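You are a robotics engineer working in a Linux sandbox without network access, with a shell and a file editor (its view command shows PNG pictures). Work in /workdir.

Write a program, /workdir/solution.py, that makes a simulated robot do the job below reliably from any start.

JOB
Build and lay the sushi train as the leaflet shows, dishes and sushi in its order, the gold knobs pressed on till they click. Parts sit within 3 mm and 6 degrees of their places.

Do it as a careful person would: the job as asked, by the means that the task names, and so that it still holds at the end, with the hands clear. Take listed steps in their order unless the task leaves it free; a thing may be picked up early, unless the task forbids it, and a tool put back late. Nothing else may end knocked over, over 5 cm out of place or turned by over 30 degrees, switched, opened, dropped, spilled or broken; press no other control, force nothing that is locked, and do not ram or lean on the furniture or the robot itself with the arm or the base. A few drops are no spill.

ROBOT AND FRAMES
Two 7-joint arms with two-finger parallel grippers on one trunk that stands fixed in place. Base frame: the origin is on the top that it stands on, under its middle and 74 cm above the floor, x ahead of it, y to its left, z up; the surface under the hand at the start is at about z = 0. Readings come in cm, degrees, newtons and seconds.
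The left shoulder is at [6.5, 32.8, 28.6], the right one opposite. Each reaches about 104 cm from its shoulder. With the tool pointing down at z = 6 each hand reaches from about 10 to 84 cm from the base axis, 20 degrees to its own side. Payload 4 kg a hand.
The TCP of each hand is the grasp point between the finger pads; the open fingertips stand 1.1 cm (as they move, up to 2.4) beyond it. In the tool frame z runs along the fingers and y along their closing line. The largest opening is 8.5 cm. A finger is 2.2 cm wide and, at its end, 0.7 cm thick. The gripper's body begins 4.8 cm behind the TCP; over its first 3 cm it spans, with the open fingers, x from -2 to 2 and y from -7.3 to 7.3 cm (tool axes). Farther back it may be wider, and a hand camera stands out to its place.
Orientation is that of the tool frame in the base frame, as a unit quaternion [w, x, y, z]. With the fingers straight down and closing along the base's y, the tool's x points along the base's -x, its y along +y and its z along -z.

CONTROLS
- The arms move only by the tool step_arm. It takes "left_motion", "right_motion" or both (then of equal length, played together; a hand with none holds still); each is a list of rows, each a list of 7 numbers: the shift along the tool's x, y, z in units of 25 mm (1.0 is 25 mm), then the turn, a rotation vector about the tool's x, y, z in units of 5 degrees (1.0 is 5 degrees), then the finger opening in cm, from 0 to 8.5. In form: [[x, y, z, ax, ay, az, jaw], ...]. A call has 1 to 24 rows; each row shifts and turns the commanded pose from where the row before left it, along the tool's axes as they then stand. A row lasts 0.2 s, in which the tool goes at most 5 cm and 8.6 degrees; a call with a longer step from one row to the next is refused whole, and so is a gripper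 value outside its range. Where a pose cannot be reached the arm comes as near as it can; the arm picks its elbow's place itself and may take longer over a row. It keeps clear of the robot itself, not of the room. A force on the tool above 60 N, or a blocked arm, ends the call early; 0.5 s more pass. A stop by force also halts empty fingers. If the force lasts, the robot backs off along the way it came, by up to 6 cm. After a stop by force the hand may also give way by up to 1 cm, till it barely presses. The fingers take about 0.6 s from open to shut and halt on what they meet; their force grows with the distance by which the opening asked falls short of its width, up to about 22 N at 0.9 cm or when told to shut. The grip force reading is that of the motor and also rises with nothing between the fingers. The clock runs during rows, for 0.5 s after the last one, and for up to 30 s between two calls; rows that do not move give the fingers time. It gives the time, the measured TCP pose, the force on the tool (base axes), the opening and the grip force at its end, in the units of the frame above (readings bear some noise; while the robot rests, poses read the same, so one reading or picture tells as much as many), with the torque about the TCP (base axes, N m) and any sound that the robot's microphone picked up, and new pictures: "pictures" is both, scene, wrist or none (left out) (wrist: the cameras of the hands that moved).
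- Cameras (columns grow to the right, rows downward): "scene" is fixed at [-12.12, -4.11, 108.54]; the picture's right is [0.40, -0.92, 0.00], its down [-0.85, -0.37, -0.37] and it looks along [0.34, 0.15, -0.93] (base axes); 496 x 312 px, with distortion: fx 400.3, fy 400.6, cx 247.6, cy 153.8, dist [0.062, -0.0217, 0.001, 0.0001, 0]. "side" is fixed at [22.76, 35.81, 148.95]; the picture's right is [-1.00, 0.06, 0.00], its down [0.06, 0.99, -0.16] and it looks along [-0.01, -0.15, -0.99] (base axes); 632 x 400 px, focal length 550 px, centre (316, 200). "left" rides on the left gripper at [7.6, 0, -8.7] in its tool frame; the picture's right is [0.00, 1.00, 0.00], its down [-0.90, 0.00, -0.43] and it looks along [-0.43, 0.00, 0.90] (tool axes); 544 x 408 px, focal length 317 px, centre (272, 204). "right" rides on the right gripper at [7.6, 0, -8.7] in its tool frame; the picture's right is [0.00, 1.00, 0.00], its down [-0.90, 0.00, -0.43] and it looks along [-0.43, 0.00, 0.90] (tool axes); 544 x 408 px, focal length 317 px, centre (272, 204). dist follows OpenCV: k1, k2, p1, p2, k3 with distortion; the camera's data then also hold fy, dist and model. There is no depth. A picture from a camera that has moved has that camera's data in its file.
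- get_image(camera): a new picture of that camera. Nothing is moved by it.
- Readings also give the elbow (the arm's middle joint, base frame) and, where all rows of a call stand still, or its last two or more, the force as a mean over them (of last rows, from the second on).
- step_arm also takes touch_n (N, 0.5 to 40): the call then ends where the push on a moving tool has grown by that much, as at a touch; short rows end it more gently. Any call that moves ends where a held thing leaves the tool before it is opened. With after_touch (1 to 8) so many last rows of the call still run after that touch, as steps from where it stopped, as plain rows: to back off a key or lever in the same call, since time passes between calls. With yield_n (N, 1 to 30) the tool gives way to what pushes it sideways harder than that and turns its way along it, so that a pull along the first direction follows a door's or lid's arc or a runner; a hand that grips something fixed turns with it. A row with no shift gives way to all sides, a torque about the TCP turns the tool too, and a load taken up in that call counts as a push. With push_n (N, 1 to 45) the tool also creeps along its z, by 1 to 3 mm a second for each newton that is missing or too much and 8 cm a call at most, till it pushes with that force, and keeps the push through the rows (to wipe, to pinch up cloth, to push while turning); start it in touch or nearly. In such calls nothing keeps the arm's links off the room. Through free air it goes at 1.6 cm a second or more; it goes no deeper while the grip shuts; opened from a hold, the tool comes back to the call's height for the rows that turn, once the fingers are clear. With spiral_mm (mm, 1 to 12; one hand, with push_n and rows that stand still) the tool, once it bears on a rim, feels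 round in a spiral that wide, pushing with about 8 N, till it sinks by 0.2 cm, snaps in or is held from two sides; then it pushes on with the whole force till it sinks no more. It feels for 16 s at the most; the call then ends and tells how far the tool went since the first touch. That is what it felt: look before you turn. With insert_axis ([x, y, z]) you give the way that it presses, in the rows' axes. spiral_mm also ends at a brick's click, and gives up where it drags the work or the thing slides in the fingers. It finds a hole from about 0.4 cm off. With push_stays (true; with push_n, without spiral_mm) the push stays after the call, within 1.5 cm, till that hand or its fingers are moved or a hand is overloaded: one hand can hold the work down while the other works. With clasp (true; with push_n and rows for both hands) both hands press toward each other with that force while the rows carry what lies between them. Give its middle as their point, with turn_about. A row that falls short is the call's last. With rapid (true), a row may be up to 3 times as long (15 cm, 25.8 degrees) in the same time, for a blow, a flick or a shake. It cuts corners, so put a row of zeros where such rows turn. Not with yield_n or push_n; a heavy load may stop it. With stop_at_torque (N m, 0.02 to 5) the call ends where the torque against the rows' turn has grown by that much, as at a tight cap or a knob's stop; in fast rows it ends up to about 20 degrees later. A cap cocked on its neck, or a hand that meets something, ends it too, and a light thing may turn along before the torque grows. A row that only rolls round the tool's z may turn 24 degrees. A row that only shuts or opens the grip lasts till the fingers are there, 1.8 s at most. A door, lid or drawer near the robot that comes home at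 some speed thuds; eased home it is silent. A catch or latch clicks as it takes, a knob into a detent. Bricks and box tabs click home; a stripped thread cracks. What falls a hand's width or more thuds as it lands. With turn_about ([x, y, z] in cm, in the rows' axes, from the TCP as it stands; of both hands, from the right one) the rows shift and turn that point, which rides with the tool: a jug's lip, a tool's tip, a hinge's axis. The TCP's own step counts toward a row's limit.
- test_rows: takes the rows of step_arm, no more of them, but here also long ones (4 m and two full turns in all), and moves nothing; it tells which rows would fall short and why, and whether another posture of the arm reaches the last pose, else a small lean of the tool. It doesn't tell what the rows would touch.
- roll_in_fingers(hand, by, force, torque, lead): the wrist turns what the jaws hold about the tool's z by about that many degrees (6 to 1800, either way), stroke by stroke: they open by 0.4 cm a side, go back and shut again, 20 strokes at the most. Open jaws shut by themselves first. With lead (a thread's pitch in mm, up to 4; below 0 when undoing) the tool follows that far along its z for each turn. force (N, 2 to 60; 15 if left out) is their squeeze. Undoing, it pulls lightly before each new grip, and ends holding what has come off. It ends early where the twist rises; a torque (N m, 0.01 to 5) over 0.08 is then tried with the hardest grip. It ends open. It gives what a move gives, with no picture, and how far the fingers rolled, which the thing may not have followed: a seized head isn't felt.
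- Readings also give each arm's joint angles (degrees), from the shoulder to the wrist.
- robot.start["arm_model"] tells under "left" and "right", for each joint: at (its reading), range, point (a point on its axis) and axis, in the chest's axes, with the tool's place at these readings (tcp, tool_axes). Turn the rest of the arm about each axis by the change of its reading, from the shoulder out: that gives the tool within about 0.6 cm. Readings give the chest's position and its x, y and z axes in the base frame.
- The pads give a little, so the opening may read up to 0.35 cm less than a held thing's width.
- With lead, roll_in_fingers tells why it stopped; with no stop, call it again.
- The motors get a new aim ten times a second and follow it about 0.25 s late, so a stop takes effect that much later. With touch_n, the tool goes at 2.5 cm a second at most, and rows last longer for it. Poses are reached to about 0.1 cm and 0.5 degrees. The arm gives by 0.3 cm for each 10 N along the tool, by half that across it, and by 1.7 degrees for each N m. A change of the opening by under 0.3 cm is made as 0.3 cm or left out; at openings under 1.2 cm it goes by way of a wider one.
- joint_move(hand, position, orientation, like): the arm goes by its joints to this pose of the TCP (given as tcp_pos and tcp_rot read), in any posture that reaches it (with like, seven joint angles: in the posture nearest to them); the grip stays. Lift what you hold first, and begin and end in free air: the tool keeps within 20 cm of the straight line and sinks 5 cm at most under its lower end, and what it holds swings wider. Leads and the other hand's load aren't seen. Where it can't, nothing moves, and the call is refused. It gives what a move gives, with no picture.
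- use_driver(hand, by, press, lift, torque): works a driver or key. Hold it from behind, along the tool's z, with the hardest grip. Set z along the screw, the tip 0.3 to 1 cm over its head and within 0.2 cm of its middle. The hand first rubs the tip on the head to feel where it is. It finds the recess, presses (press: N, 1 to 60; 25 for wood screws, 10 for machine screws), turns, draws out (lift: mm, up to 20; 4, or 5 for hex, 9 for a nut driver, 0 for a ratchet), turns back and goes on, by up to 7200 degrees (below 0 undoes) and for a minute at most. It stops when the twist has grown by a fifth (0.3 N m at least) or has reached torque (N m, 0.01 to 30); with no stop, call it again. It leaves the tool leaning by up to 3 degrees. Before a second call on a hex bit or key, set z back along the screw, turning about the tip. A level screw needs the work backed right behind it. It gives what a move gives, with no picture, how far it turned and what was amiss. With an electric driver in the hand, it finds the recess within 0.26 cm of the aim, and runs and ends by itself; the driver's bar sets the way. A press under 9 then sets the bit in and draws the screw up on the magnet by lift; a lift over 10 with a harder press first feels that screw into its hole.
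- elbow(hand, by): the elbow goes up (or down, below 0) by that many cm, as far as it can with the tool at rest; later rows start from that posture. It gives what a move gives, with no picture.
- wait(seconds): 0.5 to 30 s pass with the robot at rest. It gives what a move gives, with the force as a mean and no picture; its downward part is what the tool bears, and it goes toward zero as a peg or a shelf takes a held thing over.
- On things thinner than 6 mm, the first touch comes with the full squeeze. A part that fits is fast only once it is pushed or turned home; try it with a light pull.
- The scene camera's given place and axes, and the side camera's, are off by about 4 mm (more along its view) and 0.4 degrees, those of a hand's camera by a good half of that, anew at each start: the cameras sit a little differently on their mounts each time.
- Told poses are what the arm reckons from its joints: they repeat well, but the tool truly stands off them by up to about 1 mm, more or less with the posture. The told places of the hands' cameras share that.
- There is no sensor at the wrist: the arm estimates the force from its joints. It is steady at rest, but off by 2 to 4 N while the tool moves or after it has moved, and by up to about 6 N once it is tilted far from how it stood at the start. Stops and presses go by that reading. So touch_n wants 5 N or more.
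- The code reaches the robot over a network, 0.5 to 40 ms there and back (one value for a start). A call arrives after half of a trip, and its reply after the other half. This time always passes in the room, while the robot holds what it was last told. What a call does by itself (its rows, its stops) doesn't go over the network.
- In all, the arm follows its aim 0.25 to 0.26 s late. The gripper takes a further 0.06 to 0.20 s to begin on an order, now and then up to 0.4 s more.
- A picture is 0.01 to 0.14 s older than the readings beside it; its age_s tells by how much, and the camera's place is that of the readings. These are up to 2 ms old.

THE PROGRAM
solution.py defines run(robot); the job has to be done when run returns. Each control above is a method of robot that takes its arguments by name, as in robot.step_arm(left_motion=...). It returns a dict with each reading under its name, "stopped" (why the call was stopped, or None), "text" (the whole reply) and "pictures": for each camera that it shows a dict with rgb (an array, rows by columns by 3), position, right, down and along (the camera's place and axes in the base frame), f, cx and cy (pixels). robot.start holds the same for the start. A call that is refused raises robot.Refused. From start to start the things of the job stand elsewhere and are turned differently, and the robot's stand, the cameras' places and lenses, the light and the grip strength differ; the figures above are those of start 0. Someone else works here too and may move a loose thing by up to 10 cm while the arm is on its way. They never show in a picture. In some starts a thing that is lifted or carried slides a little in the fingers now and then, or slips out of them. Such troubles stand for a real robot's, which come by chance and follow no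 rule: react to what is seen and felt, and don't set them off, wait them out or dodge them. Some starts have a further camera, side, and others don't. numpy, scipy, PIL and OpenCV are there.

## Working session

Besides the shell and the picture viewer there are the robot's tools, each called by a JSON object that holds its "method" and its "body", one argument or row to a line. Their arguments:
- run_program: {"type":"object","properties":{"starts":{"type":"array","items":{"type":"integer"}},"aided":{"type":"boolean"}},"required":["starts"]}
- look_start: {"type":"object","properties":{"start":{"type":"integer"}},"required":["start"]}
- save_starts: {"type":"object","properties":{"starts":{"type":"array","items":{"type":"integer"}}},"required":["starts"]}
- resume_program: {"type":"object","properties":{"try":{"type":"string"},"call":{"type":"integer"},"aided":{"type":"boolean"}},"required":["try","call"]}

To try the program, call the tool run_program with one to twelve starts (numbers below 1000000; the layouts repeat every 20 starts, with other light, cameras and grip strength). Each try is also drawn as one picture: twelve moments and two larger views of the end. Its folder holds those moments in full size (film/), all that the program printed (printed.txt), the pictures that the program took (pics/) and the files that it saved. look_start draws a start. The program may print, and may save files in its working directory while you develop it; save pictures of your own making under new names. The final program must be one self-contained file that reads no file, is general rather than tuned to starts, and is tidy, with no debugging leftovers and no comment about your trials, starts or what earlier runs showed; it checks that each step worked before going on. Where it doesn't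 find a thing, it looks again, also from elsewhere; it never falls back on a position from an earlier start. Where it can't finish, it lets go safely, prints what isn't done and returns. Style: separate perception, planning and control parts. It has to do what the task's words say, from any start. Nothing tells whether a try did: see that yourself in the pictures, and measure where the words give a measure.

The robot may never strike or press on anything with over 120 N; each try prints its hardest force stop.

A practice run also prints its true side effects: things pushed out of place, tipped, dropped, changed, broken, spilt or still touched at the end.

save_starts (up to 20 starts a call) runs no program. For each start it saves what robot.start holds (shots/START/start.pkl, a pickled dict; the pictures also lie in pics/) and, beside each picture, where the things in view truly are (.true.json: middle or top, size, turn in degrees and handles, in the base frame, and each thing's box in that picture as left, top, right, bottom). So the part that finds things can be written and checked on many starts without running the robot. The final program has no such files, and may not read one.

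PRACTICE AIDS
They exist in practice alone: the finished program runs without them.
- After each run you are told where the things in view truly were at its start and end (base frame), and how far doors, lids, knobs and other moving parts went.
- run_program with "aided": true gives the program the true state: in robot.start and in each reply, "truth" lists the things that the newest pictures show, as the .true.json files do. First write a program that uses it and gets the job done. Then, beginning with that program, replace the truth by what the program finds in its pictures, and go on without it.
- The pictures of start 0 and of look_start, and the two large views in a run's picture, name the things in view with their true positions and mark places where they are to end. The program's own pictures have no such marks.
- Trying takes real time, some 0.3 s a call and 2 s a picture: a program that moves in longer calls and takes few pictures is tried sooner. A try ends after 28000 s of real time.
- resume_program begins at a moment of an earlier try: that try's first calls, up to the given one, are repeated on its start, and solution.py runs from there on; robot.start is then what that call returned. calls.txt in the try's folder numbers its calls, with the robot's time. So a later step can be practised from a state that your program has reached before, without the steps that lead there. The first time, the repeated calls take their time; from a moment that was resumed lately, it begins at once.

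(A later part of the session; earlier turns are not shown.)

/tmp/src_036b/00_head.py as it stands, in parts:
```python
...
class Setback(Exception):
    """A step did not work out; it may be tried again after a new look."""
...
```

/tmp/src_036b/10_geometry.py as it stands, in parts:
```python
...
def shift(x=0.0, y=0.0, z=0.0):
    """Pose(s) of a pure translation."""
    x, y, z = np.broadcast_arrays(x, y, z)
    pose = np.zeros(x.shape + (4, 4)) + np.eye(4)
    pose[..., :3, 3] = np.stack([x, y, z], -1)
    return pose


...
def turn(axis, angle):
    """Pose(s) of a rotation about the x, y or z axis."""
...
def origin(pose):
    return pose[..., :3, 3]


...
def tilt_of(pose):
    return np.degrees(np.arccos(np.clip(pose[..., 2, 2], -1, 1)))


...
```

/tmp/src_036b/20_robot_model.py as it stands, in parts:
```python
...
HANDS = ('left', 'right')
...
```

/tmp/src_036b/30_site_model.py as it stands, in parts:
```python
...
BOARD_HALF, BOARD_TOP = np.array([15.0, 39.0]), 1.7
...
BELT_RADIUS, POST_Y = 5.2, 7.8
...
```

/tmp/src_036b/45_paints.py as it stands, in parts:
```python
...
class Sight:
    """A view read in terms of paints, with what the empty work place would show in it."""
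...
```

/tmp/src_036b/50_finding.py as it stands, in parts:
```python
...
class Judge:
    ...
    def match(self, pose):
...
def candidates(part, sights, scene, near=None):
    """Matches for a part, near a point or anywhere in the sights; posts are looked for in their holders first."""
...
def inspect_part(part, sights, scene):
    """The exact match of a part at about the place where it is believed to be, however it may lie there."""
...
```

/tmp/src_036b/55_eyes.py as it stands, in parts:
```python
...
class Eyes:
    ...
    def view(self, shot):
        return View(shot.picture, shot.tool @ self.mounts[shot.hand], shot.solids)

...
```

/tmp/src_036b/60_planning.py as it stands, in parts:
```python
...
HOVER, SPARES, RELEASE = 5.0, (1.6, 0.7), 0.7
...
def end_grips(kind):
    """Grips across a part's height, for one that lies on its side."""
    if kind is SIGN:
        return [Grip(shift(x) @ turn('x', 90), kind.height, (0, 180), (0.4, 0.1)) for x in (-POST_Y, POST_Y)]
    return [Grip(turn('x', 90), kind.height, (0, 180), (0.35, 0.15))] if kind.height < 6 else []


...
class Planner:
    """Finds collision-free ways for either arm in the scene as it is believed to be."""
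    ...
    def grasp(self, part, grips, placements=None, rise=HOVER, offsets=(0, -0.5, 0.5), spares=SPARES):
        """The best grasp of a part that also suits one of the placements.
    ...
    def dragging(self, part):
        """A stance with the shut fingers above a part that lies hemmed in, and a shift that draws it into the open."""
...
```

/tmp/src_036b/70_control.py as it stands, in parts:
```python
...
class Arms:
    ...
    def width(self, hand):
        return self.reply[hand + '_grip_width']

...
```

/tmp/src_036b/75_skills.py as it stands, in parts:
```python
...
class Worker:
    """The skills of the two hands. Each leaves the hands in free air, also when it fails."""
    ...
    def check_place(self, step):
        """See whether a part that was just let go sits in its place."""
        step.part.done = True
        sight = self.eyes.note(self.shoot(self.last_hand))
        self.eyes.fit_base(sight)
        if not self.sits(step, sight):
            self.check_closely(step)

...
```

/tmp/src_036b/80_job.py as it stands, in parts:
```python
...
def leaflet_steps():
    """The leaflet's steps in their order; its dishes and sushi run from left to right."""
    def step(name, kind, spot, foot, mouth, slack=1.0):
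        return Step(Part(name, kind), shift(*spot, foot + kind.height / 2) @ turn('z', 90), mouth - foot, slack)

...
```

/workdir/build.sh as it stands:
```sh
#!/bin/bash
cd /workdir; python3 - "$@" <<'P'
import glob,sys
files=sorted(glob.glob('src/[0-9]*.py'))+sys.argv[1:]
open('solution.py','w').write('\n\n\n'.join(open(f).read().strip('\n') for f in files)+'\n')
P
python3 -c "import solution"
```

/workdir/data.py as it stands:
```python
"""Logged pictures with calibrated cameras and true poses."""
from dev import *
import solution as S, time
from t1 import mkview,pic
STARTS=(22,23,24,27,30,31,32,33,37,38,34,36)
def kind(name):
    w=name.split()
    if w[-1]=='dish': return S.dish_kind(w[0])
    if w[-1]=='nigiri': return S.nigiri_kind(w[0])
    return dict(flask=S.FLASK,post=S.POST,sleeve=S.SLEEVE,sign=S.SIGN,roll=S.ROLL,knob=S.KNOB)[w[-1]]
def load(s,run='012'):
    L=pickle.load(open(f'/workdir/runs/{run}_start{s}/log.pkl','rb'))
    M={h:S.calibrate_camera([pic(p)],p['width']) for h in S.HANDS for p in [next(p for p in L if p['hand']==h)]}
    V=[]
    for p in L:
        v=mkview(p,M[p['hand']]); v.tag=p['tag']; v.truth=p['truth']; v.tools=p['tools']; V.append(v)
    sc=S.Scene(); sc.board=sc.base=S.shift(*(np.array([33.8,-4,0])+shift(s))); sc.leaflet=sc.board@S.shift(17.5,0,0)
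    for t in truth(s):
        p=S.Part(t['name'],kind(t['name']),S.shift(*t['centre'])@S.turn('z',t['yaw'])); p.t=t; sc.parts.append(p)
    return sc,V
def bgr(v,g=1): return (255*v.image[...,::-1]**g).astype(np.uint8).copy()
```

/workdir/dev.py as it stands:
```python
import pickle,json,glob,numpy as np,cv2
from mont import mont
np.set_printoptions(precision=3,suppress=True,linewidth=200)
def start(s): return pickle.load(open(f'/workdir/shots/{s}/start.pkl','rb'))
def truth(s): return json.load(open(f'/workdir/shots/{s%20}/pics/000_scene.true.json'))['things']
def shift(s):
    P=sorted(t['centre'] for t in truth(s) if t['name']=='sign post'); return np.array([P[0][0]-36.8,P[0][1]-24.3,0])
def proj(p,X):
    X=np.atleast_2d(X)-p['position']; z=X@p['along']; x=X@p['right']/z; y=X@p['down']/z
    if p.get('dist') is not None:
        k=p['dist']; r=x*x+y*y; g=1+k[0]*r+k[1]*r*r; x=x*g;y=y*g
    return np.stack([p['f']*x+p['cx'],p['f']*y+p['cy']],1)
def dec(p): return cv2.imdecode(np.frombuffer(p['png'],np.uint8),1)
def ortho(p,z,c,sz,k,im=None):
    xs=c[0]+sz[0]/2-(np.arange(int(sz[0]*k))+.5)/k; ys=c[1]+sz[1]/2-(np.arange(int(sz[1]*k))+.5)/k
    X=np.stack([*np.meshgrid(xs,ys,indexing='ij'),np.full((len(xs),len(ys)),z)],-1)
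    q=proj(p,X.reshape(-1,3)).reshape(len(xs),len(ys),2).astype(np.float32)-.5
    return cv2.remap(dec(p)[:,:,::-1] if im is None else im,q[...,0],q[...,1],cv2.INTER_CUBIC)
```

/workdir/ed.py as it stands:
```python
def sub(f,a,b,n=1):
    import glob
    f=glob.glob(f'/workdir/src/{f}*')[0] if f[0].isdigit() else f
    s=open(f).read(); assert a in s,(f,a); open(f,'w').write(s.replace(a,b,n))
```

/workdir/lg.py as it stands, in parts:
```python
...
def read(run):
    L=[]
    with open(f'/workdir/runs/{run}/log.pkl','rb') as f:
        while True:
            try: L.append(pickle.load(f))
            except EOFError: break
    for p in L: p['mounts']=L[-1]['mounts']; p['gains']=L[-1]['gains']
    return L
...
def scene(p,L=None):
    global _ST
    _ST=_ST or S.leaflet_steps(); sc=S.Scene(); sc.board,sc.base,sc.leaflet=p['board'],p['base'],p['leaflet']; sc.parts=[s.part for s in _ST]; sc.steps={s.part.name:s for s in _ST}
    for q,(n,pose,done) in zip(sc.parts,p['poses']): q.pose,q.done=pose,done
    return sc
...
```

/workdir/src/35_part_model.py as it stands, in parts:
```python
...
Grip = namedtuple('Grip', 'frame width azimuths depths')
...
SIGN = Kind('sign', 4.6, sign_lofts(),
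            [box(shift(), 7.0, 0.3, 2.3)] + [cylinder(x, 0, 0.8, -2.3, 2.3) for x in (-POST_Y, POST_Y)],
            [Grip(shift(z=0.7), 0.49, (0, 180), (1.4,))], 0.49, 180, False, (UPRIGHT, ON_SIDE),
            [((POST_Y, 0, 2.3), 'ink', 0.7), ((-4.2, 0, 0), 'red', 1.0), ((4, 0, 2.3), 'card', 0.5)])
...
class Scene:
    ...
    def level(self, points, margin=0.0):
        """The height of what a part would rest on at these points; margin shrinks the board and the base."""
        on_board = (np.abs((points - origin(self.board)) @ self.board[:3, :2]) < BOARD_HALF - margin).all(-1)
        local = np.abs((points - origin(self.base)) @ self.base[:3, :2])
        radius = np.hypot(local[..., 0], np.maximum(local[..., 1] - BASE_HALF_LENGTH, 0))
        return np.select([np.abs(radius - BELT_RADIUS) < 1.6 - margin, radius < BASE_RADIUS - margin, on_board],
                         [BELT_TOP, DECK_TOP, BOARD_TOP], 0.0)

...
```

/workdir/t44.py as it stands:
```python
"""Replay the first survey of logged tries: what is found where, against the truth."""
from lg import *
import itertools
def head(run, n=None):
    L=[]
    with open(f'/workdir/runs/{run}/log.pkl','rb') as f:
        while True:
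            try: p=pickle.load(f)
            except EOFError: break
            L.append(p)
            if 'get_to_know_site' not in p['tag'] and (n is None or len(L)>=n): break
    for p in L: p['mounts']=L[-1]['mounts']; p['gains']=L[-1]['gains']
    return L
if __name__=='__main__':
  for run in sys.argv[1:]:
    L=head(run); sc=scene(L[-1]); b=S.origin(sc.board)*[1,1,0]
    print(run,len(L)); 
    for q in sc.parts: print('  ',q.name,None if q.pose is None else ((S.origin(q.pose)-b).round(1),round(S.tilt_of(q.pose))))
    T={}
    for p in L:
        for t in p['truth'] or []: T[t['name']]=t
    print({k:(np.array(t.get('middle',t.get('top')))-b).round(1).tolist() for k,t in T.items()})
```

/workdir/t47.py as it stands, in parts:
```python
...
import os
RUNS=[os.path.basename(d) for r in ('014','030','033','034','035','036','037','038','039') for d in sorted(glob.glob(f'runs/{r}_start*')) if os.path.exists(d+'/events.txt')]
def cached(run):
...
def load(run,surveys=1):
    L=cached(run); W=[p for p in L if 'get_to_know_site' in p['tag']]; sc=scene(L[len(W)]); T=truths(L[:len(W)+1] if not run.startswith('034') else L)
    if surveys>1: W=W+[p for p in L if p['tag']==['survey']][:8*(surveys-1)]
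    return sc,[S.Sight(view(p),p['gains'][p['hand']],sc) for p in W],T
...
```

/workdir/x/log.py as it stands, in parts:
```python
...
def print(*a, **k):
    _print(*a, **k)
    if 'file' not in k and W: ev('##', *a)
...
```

```bash
cd /workdir && ls x; cat x/log.py; grep -n -i "sign" runs/036_start123/events.txt | head -20
```

```text
common.py
e1.py
e2.py
e3.py
e4.py
e5.py
e6.py
e7.py
e8.py
e9.py
log.py
probe.py
rollloop.py
surv.py
import pickle, sys, time
np.set_printoptions(precision=2, suppress=True, linewidth=200)
LOG, W = [], []
def ev(*a):
    with open('events.txt', 'a') as f:
        print(f"{W[0].arms.reply['clock']:6.1f}", *a, file=f)
_print = print
def print(*a, **k):
    _print(*a, **k)
    if 'file' not in k and W: ev('##', *a)
def wrapm(cls, name, after=None, before=None):
    f = getattr(cls, name)
    def g(s, *a, **k):
        if before: before(s, *a, **k)
        r = f(s, *a, **k)
        if after: after(s, r, *a, **k)
        return r
    setattr(cls, name, g)
def stack():
    f = sys._getframe(); n = []
    while f: n.append(f.f_code.co_name); f = f.f_back
    return [x for x in n if x in vars(Worker) and x not in ('shoot', 'look')]
def log_shot(e, shot, hand):
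    w = W[0]; r = w.arms.reply; p = dict(shot.picture); p['png'] = cv2.imencode('.png', p.pop('rgb'))[1].tobytes(); g = w.grasp
    p.update(tag=stack(), hand=hand, tool=shot.tool, solids=[tuple(s) for s in shot.solids], width=r[hand + '_grip_width'], truth=r.get('truth'), clock=r['clock'],
             board=w.scene.board, base=w.scene.base, leaflet=w.scene.leaflet, poses=[(q.name, q.pose, q.done) for q in w.scene.parts],
             held=g and (g.part.name, g.hand, g.hold), mounts=dict(e.mounts), gains=dict(e.gains), step=CUR[0])
    with open('log.pkl', 'ab') as f: pickle.dump(p, f)
    LOG.append(0)
CUR = [None]
wrapm(Worker, '__init__', lambda s, r, *a: W.append(s))
wrapm(Eyes, 'shot', log_shot)
def B(p): return None if p is None else (origin(p) - origin(W[0].scene.board) * [1, 1, 0]).round(2)
wrapm(Eyes, 'learn_site', lambda s, r, *a: ev('site', origin(s.scene.board), round(heading_of(s.scene.base[:3, 0]), 2), [(p.name, None if p.pose is None else round(tilt_of(p.pose))) for p in s.scene.parts if p.pose is None or tilt_of(p.pose) > 1]))
wrapm(Eyes, 'inspect', lambda s, r, p, *a: ev('inspect', p.name, B(p.pose), round(tilt_of(p.pose)), f'#{len(LOG)-1}'))
wrapm(Worker, 'search', before=lambda s, *a: ev('search', [p.name for p in s.eyes.missing()], f'#{len(LOG)}'))
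wrapm(Worker, 'pick', before=lambda s, g, *a: ev('pick', g.part.name, g.hand, B(g.part.pose), 'tilt', round(tilt_of(g.part.pose)), 'lean', round(180 - tilt_of(g.hover.tool)), 'open', round(g.opening - g.width, 1), f'#{len(LOG)}'),
      after=lambda s, r, g, *a: ev('   got', s.arms.width(g.hand), s.arms.reply[g.hand + '_gripper_force']))
wrapm(Eyes, 'slide_of', lambda s, r, *a: r and ev('   slid', f'#{len(LOG)-1}', round(r, 2)))
wrapm(Arms, 'lower', lambda s, r, h, *a, **k: ev('   lower', round(r, 2), 'F', s.reply[h + '_contact_force'], 'stop' if s.reply['stopped'] else '', s.sounds.strip()))
SEEN = [None]
wrapm(Eyes, 'seen_at', lambda s, r, p, g, si: SEEN.__setitem__(0, None if r is None else ((origin(r) - origin(g))[:2], round(wrap(heading_of(r[:3, 0]) - heading_of(g[:3, 0])), 1))))
def log_place(s, r, step, sight, leeway=0):
    if not (r and leeway): ev('   sits' + ' review' * bool(leeway), step.part.name, r, SEEN[0], f'#{len(LOG)-1}', f'cpu{time.process_time():.0f}')
wrapm(Worker, 'sits', log_place)
SW = [0, 0]
def log_swing(s, stance):
    with open('swings.txt', 'a') as f: _print(s.reply['clock'], stance.hand, *s.joints(stance.hand), *stance.joints.round(1), file=f)
    SW[1] = (s.reply['clock'] + time.process_time() - SW[0], s.joints(stance.hand))
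def log_swung(s, r, stance):
    d = np.abs(s.joints(stance.hand) - SW[1][1]).max(); e = s.reply['clock'] - SW[1][0] - .71 - .05 * d
    if e > 0.9: ev('   detour? %.1f' % e, stance.hand, W[0].grasp and W[0].grasp.part.name, SW[1][1].round(), stance.joints.round())
wrapm(Arms, 'swing', log_swung, log_swing)
wrapm(Worker, 'draw_out', lambda s, r, p: ev('drawn', p.name, B(p.pose)))
wrapm(Worker, 'hand_over', lambda s, r: ev('handed over'))
wrapm(Arms, 'close_softly', lambda s, r, h, w: ev('   soft', s.jaw[h], s.width(h)))
def log_call(s, r, control, **k):
    SW[0] = time.process_time()
    if (r and 'as much as was asked' not in r) or s.reply.get('heard'): ev('   !', control, r, s.reply.pop('heard', None))
wrapm(Arms, 'call', log_call)
_carry_out = carry_out
def carry_out(worker, step):
    CUR[0] = step.part.name
    try: _carry_out(worker, step)
    except Exception:
        import traceback; ev(traceback.format_exc()); raise
_run = run
def run(robot):
    _run(robot)
    import resource
    ev('end', resource.getrusage(0).ru_maxrss // 1024, 'MB', len(LOG), 'shots')
49: 494.1 inspect sign [14.34 28.22  4.  ] 0 #58
50: 494.1 pick sign left [14.34 28.22  4.  ] tilt 0 lean 10 open 1.6 #59
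54: 527.7    sits sign False None #62 cpu46
55: 539.6    sits sign False None #63 cpu47
56: 546.9 search ['sign'] #66
57: 695.0 ## sign: the sign is not where it was seen
58: 695.0 search ['sign'] #76
59:1155.6 ## sign: the sign is not found
60:1155.6 search ['sign'] #101
61:1814.3 ## sign: the sign is not where it was seen
62:1814.3 search ['sign'] #127
63:1848.5 ## sign: the sign is not where it was seen
64:1848.5 search ['sign'] #131
65:2204.4 ## sign: the sign is not where it was seen
66:2204.4 search ['sign'] #149
67:2292.8 ## sign: the sign is not where it was seen
68:2292.8 search ['sign'] #156
69:2797.9 ## sign: the sign is not found
70:2797.9 search ['sign'] #181
71:3290.8 ## sign: the sign is not where it was seen
```

```bash
cd /workdir && export OMP_NUM_THREADS=1 OPENBLAS_NUM_THREADS=1 && python3 - <<'E'
from ed import sub
sub('50','match.claim > 0.06 * match.area','match.claim > 0.04 * match.area')
sub('55',"if tilt_of(pose) < 1 and self.scene.level(origin(pose)) > BOARD_TOP:","if (tilt_of(pose) < 1 or part.kind is SIGN) and self.scene.level(origin(pose)) > BOARD_TOP:")
E
cat > x/resume.py <<'E'
def _resumed(self):
    L = []
    with open(f'/workdir/runs/{RESUME[0]}/log.pkl', 'rb') as f:
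        for _ in range(RESUME[1] + 1): p = pickle.load(f)
    sc = self.scene; sc.board, sc.base, sc.leaflet = p['board'], p['base'], p['leaflet']
    self.eyes.mounts, self.eyes.gains = p['mounts'], p['gains']
    for part, (name, pose, done) in zip(sc.parts, p['poses']):
        part.pose, part.done = pose, done
    self.last_hand = p['hand']
    for h in HANDS: self.arms.jaw[h] = self.arms.width(h)
    RESUME[2](self)
Worker.get_to_know_site = _resumed
E
cat > x/r123.py <<'E'
def _pre(w):
    st = [s for s in leaflet_steps() if s.part.name == 'sign'][0]
    st = st._replace(part=[p for p in w.scene.parts if p.name == 'sign'][0])
    w.check_place(st)
RESUME = ('036_start123', 62, _pre)
_ls = leaflet_steps
_co = carry_out
def carry_out(worker, step):
    _co(worker, step)
    if step.part.name == 'sign': raise Setback('enough')
E
awk '$0 ~ /52[0-9]\.[0-9]/' runs/036_start123/calls.txt | cut -c1-150 | head -20; head -3 runs/036_start123/calls.txt | cut -c1-200
cat > t62.py <<'E'
from t21 import *
import types
L=read('036_start123'); sc=scene(L[66]); part=sc.steps['sign'].part; part.pose=None
SS=[S.Sight(view(p),p['gains'][p['hand']],sc) for p in L[62:67]]
for sub in (SS[-1:],SS[-2:],SS):
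    print([(S.origin(m.pose).round(1),round(m.quality,2)) for m in S.candidates(part,sub,sc)])
part.pose=S.shift(38,-3.7,7.0)@S.turn('z',90)@S.turn('x',90)
m=S.inspect_part(part,SS[2:4],sc); print(m[1:]); part.pose=m.pose
class A:
    barred={h:[] for h in S.HANDS}; trail=barred
    def joints(s,h): return np.zeros(7)
P=S.Planner(sc,A(),lambda h:None)
for sp in ((1.6,),(1.6,.7)):
  for grips in (S.end_grips(S.SIGN),[S.Grip(S.shift(x)@S.turn('x',90),4.6,(0,180),(.4,.1)) for x in (-4,4)]):
    try: g=P.grasp(part,grips,spares=sp); print(g.hand,S.origin(g.hover.tool))
    except S.NoWay as e: print(e)
print(P.dragging(part)[1])
E
./build.sh; python3 t62.py
```

```text
245 520.6 s step_arm
246 522.3 s step_arm
247 523.6 s step_arm
248 525.3 s step_arm
249 527.0 s step_arm
250 527.7 s step_arm
375 1522.9 s joint_move
376 1523.6 s step_arm
612 3527.2 s joint_move
613 3527.9 s step_arm
712 4528.6 s joint_move
713 4529.3 s step_arm
890 6525.1 s joint_move
891 6525.8 s step_arm
1 4.4 s step_arm
2 10.7 s step_arm
3 15.4 s step_arm
[(array([37.9, -3.6,  7. ]), np.float64(0.16))]
[(array([37.9, -3.6,  7. ]), np.float64(0.19)), (array([37.9, -3.6,  7. ]), np.float64(0.19)), (array([37.9, -3.6,  7. ]), np.float64(0.19))]
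[(array([37.9, -3.6,  7. ]), np.float64(0.17)), (array([37.9, -3.6,  7. ]), np.float64(0.17)), (array([37.9, -3.6,  7. ]), np.float64(0.18)), (array([37.9, -3.6,  7. ]), np.float64(0.18))]
(array([[ 0.008, -0.   ,  1.   , 37.921],
       [ 1.   ,  0.   , -0.008, -3.576],
       [ 0.   ,  1.   ,  0.   ,  7.02 ],
       [ 0.   ,  0.   ,  0.   ,  1.   ]]), np.float64(0.19357776615888564), np.float64(4531.178414713542), np.float64(27558.4462890625), np.float64(2233.388408203125))
no way to grasp the sign
left [37.891 -7.576 13.797]
no way to grasp the sign
left [37.891 -7.576 13.797]
[3. 0. 0.]
```

```bash
cd /workdir && export OMP_NUM_THREADS=1 OPENBLAS_NUM_THREADS=1 && python3 - <<'E'
from ed import sub
sub('60','''def end_grips(kind):
    """Grips across a part's height, for one that lies on its side."""
    if kind is SIGN:
        return [Grip(shift(x) @ turn('x', 90), kind.height, (0, 180), (0.4, 0.1)) for x in (-POST_Y, POST_Y)]
    return [Grip(turn('x', 90), kind.height, (0, 180), (0.35, 0.15))] if kind.height < 6 else []
''','''def end_grips(kind, along=4.0):
    """Grips across a part's height, for one that lies on its side; along: how far from the sign's middle."""
    if kind is SIGN:
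        return [Grip(shift(x) @ turn('x', 90), kind.height, (0, 180), (0.4, 0.1)) for x in (-along, along)]
    return [Grip(turn('x', 90), kind.height, (0, 180), (0.35, 0.15))] if kind.height < 6 else []
''')
sub('75','''            if part.kind is SIGN and tilt_of(part.pose) > 45:
                grasp = self.planner.grasp(part, end_grips(SIGN), spares=SPARES[:1 + part.dragged])
''','''            if part.kind is SIGN and tilt_of(part.pose) > 45 and self.scene.level(near) <= BOARD_TOP:
                grasp = self.planner.grasp(part, end_grips(SIGN, POST_Y), spares=SPARES[:1 + part.dragged])
''')
E
grep -n end_grips src/*.py fake.py; cat build.sh; ./build.sh x/log.py x/resume.py x/r123.py && python3 -c "import solution"
```

```text
src/60_planning.py:91:def end_grips(kind, along=4.0):
src/60_planning.py:382:            choices += [(part.kind.grips, up), (end_grips(part.kind), up)]
src/75_skills.py:270:                grasp = self.planner.grasp(part, end_grips(SIGN, POST_Y), spares=SPARES[:1 + part.dragged])
#!/bin/bash
cd /workdir; python3 - "$@" <<'P'
import glob,sys
files=sorted(glob.glob('src/[0-9]*.py'))+sys.argv[1:]
open('solution.py','w').write('\n\n\n'.join(open(f).read().strip('\n') for f in files)+'\n')
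P
python3 -c "import solution"
```

{"method": "resume_program", "body": {
  "try": "036_start123",
  "call": 249,
  "aided": true
}}

```text
start 123: the program ran to its end; ended at 947 s after 155 calls; force stops 0; side effects: none; picture: runs/037_start123/film.png
truly, at the start (base frame, cm): mini soy flask middle [16.3, 22.4, 1.0], turned 91.0 degrees; sign post middle [36.8, 30.5, 7.1], turned -90.0 degrees; red post sleeve middle [31.1, 36.1, 1.5], turned 169.0 degrees; sign post middle [36.8, 24.3, 7.1], turned -90.0 degrees; red post sleeve middle [36.2, 38.7, 0.9], turned 171.0 degrees; slip-on sushi sign middle [48.3, 24.3, 4.0], turned -153.0 degrees; red footed dish middle [45.7, -39.5, 2.4], turned -102.0 degrees; egg nigiri middle [44.3, -32.1, 2.5], turned -15.0 degrees; blue footed dish middle [20.9, -36.9, 2.4], turned 156.0 degrees; carrot nigiri middle [49.8, -11.0, 0.6], turned 91.0 degrees; white footed dish middle [32.8, -24.5, 2.4], turned -90.0 degrees; seaweed roll middle [50.7, -31.7, 0.9], turned -92.0 degrees; green footed dish middle [22.1, -19.4, 2.4], turned 179.0 degrees; beetroot nigiri middle [44.3, -18.1, 2.5], turned -68.0 degrees; black footed dish middle [19.3, -42.8, 2.4], turned 100.0 degrees; cucumber nigiri middle [42.7, -29.0, 2.5], turned 8.0 degrees
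truly, at the end (base frame, cm): mini soy flask middle [33.7, -4.0, 7.5], turned 175.0 degrees; sign post middle [33.7, -11.8, 11.1], turned 158.0 degrees; red post sleeve middle [33.7, 3.7, 9.0], turned -101.0 degrees; sign post middle [33.7, 3.8, 11.1], turned -151.0 degrees; red post sleeve middle [33.7, -11.9, 9.0], turned -61.0 degrees; slip-on sushi sign middle [33.7, -4.0, 12.8], turned -90.0 degrees; red footed dish middle [45.7, -39.5, 2.4], turned -102.0 degrees; egg nigiri middle [44.3, -32.1, 2.5], turned -15.0 degrees; blue footed dish middle [20.9, -36.9, 2.4], turned 156.0 degrees; carrot nigiri middle [49.8, -11.0, 0.6], turned 91.0 degrees; white footed dish middle [32.8, -24.5, 2.4], turned -90.0 degrees; seaweed roll middle [50.7, -31.7, 0.9], turned -92.0 degrees; green footed dish middle [22.1, -19.4, 2.4], turned 179.0 degrees; beetroot nigiri middle [44.3, -18.1, 2.5], turned -68.0 degrees; black footed dish middle [19.3, -42.8, 2.4], turned 100.0 degrees; cucumber nigiri middle [42.7, -29.0, 2.5], turned 8.0 degrees
sign: the sign has slipped out of the fingers
sign: the sign has slid in the fingers
giving up: Setback('enough')
not done: left knob, right knob, red dish, blue dish, white dish, green dish, black dish, egg sushi, carrot sushi, roll sushi, beetroot sushi, cucumber sushi
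```

```bash
cd /workdir && cut -c1-170 runs/037_start123/events.txt; cat lg.py | tail -15
```

```text
 527.8    sits sign False None #0 cpu2
 539.8    sits sign False None #1 cpu2
 547.1 search ['sign'] #4
 696.6 inspect sign [4.05 0.3  7.02] 90 #14
 696.6 pick sign left [4.05 0.3  7.02] tilt 90 lean 0 open 1.6 #15
 712.0    got 4.61 18.1
 726.0    lower 0.5 F [-2.9, 2.2, 1.9] stop 
 744.6 inspect sign [ -0.66 -31.17   2.5 ] 90 #18
 744.6 pick sign right [ -0.66 -31.17   2.5 ] tilt 90 lean 0 open 1.6 #19
 756.7    ! step_arm stopped in row 5 (right hand): the held thing left the tool; the commanded pose is now the measured one None
 758.8 ## sign: the sign has slipped out of the fingers
 758.8 search ['sign'] #21
 770.8 inspect sign [ -0.57 -31.11   2.5 ] 90 #23
 770.8 pick sign right [ -0.57 -31.11   2.5 ] tilt 90 lean 0 open 1.6 #24
 784.7    got 4.61 19.6
 816.1 handed over
 832.5    lower 0.61 F [-2.2, 3.0, 1.8] stop 
 850.0 inspect sign [ -6.89 -26.95   4.  ] 0 #29
 850.0 pick sign left [ -6.89 -26.95   4.  ] tilt 0 lean 0 open 1.6 #30
 871.3    got 0.48 21.5
 876.0    slid #32 0.25
 876.0 ## sign: the sign has slid in the fingers
 885.0    lower 0.75 F [-1.2, 1.2, 0.3] stop 
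 903.1 inspect sign [ -7.03 -26.91   4.  ] 0 #34
 903.1 pick sign left [ -7.03 -26.91   4.  ] tilt 0 lean 0 open 1.6 #35
 924.2    got 0.48 21.1
 933.9    lower 0.05 F [-0.8, 1.3, 1.2]  
 938.4    lower 0.3 F [-2.0, 1.9, 0.8] stop 
 941.9    sits sign True (array([-0.01,  0.01]), np.float64(0.5)) #38 cpu152
 941.9 ## giving up: Setback('enough')
 947.3 ## not done: left knob, right knob, red dish, blue dish, white dish, green dish, black dish, egg sushi, carrot sushi, roll sushi, beetroot sushi, cucumber sushi
 947.3 end 354 MB 39 shots
        if len(lo)==2 or np.ptp(up,axis=0).max()>.1: cv2.polylines(im,[np.int32(((v.project(S.apply(pose,up))-org)*k-.5)*8)],True,col,1,cv2.LINE_AA,3)
def crop(v,part,pose,half=64,k=1.25,text='',more=()):
    c=v.project(S.origin(pose)).astype(int); im=cv2.getRectSubPix(bgr(v),(2*half,2*half),(c[0]-.5,c[1]-.5)); im=cv2.resize(im,None,fx=k,fy=k,interpolation=cv2.INTER_CUBIC)
    o=im.copy(); outline(o,v,part,pose,k,c-half)
    for P in more: outline(o,v,part,P,k,c-half,(0,255,0))
    im=cv2.addWeighted(im,.6,o,.4,0); cv2.putText(im,text,(0,10),0,.38,(255,255,255)); return im
if __name__=='__main__':
    L=read(sys.argv[1]); I=[]
    for k in map(int,sys.argv[2:]):
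        p=L[k]; v=view(p); sc=scene(p); im=bgr(v)
        o=im.copy()
        for q in sc.others(): outline(o,v,q,q.pose)
        if p['held']: outline(o,v,sc.steps[p['held'][0]].part,p['tool']@p['held'][2],col=(0,255,0)) if p['held'][1]==p['hand'] else 0
        im=cv2.addWeighted(im,.55,o,.45,0); cv2.putText(im,f"{k} {p['tag'][:1]} {p['step']}",(0,12),0,.5,(255,255,255)); I.append(im)
    mont(I,min(len(I),2 if len(I)<5 else 3),1 if len(I)<5 else .8)
```

```bash
cd /workdir && export OMP_NUM_THREADS=1 OPENBLAS_NUM_THREADS=1 && ./build.sh && sed -i "s/'037','038','039'/'038','039','040','041'/" t47.py && timeout 570 python3 t47.py 014 030 033 034
```

```text
014_start38 black dish NONE
40 runs, cpu 10.7 {'flask': [0.31, 0.34, 0.59], 'post': [0.15, 0.3, 0.46], 'sleeve': [0.64, 0.68, 0.8], 'sign': [0.57, 0.58, 0.7], 'knob': [0.67, 0.69, 0.77], 'dish': [0.57, 0.64, 0.89], 'nigiri': [0.49, 0.65, 0.78], 'roll': [0.49, 0.51, 0.6]}
```

```bash
cd /workdir && export OMP_NUM_THREADS=1 OPENBLAS_NUM_THREADS=1 && timeout 500 python3 fake.py 4 12 13 18; awk 'length>120' solution.py
```

```text
4 cpu34 clock869 soy flask:l20>20 right sle:l10>10 sign:l0>0@[-3. 23.] red dish:r10>10 blue dish:r21>30@[ -7. -31.] blue dish:r10>10 green dis:r39>40@[-11. -35.] green dis:r20>20 black dis:r10>10 egg sushi:r10>10 beetroot :r0n>0
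12 cpu27 clock812 soy flask:l10>10 left slee:l20>20 sign:l14>0@[-1. 23.] red dish:r10>10 blue dish:l10>10 green dis:r20>20 black dis:l10>10 egg sushi:r11>60@[ -5. -35.] egg sushi:r10>10
13 cpu32 clock877 soy flask:r48>40@[-9. 19.] left slee:l20>20 right sle:l20>60@[ 9. 31.] sign:l16>0@[-1. 23.] red dish:r10>10 blue dish:l10>10 green dis:l10>10 black dis:l10>10
18 cpu35 clock872 soy flask:l46>30@[-9. 19.] right sle:l20>60@[-7. 21.] right sle:l20>20 red dish:r10>10 blue dish:l20>20 green dis:r29>10@[ -5. -31.] green dis:r10>10 black dis:l29>30@[-11. -21.] black dis:l10>10 egg sushi:r17>50@[ -7. -35.] egg sushi:r10>10
```

```bash
cd /workdir && ./build.sh x/log.py && cp -r src /tmp/src_038 && echo ok
```

```text
ok
```

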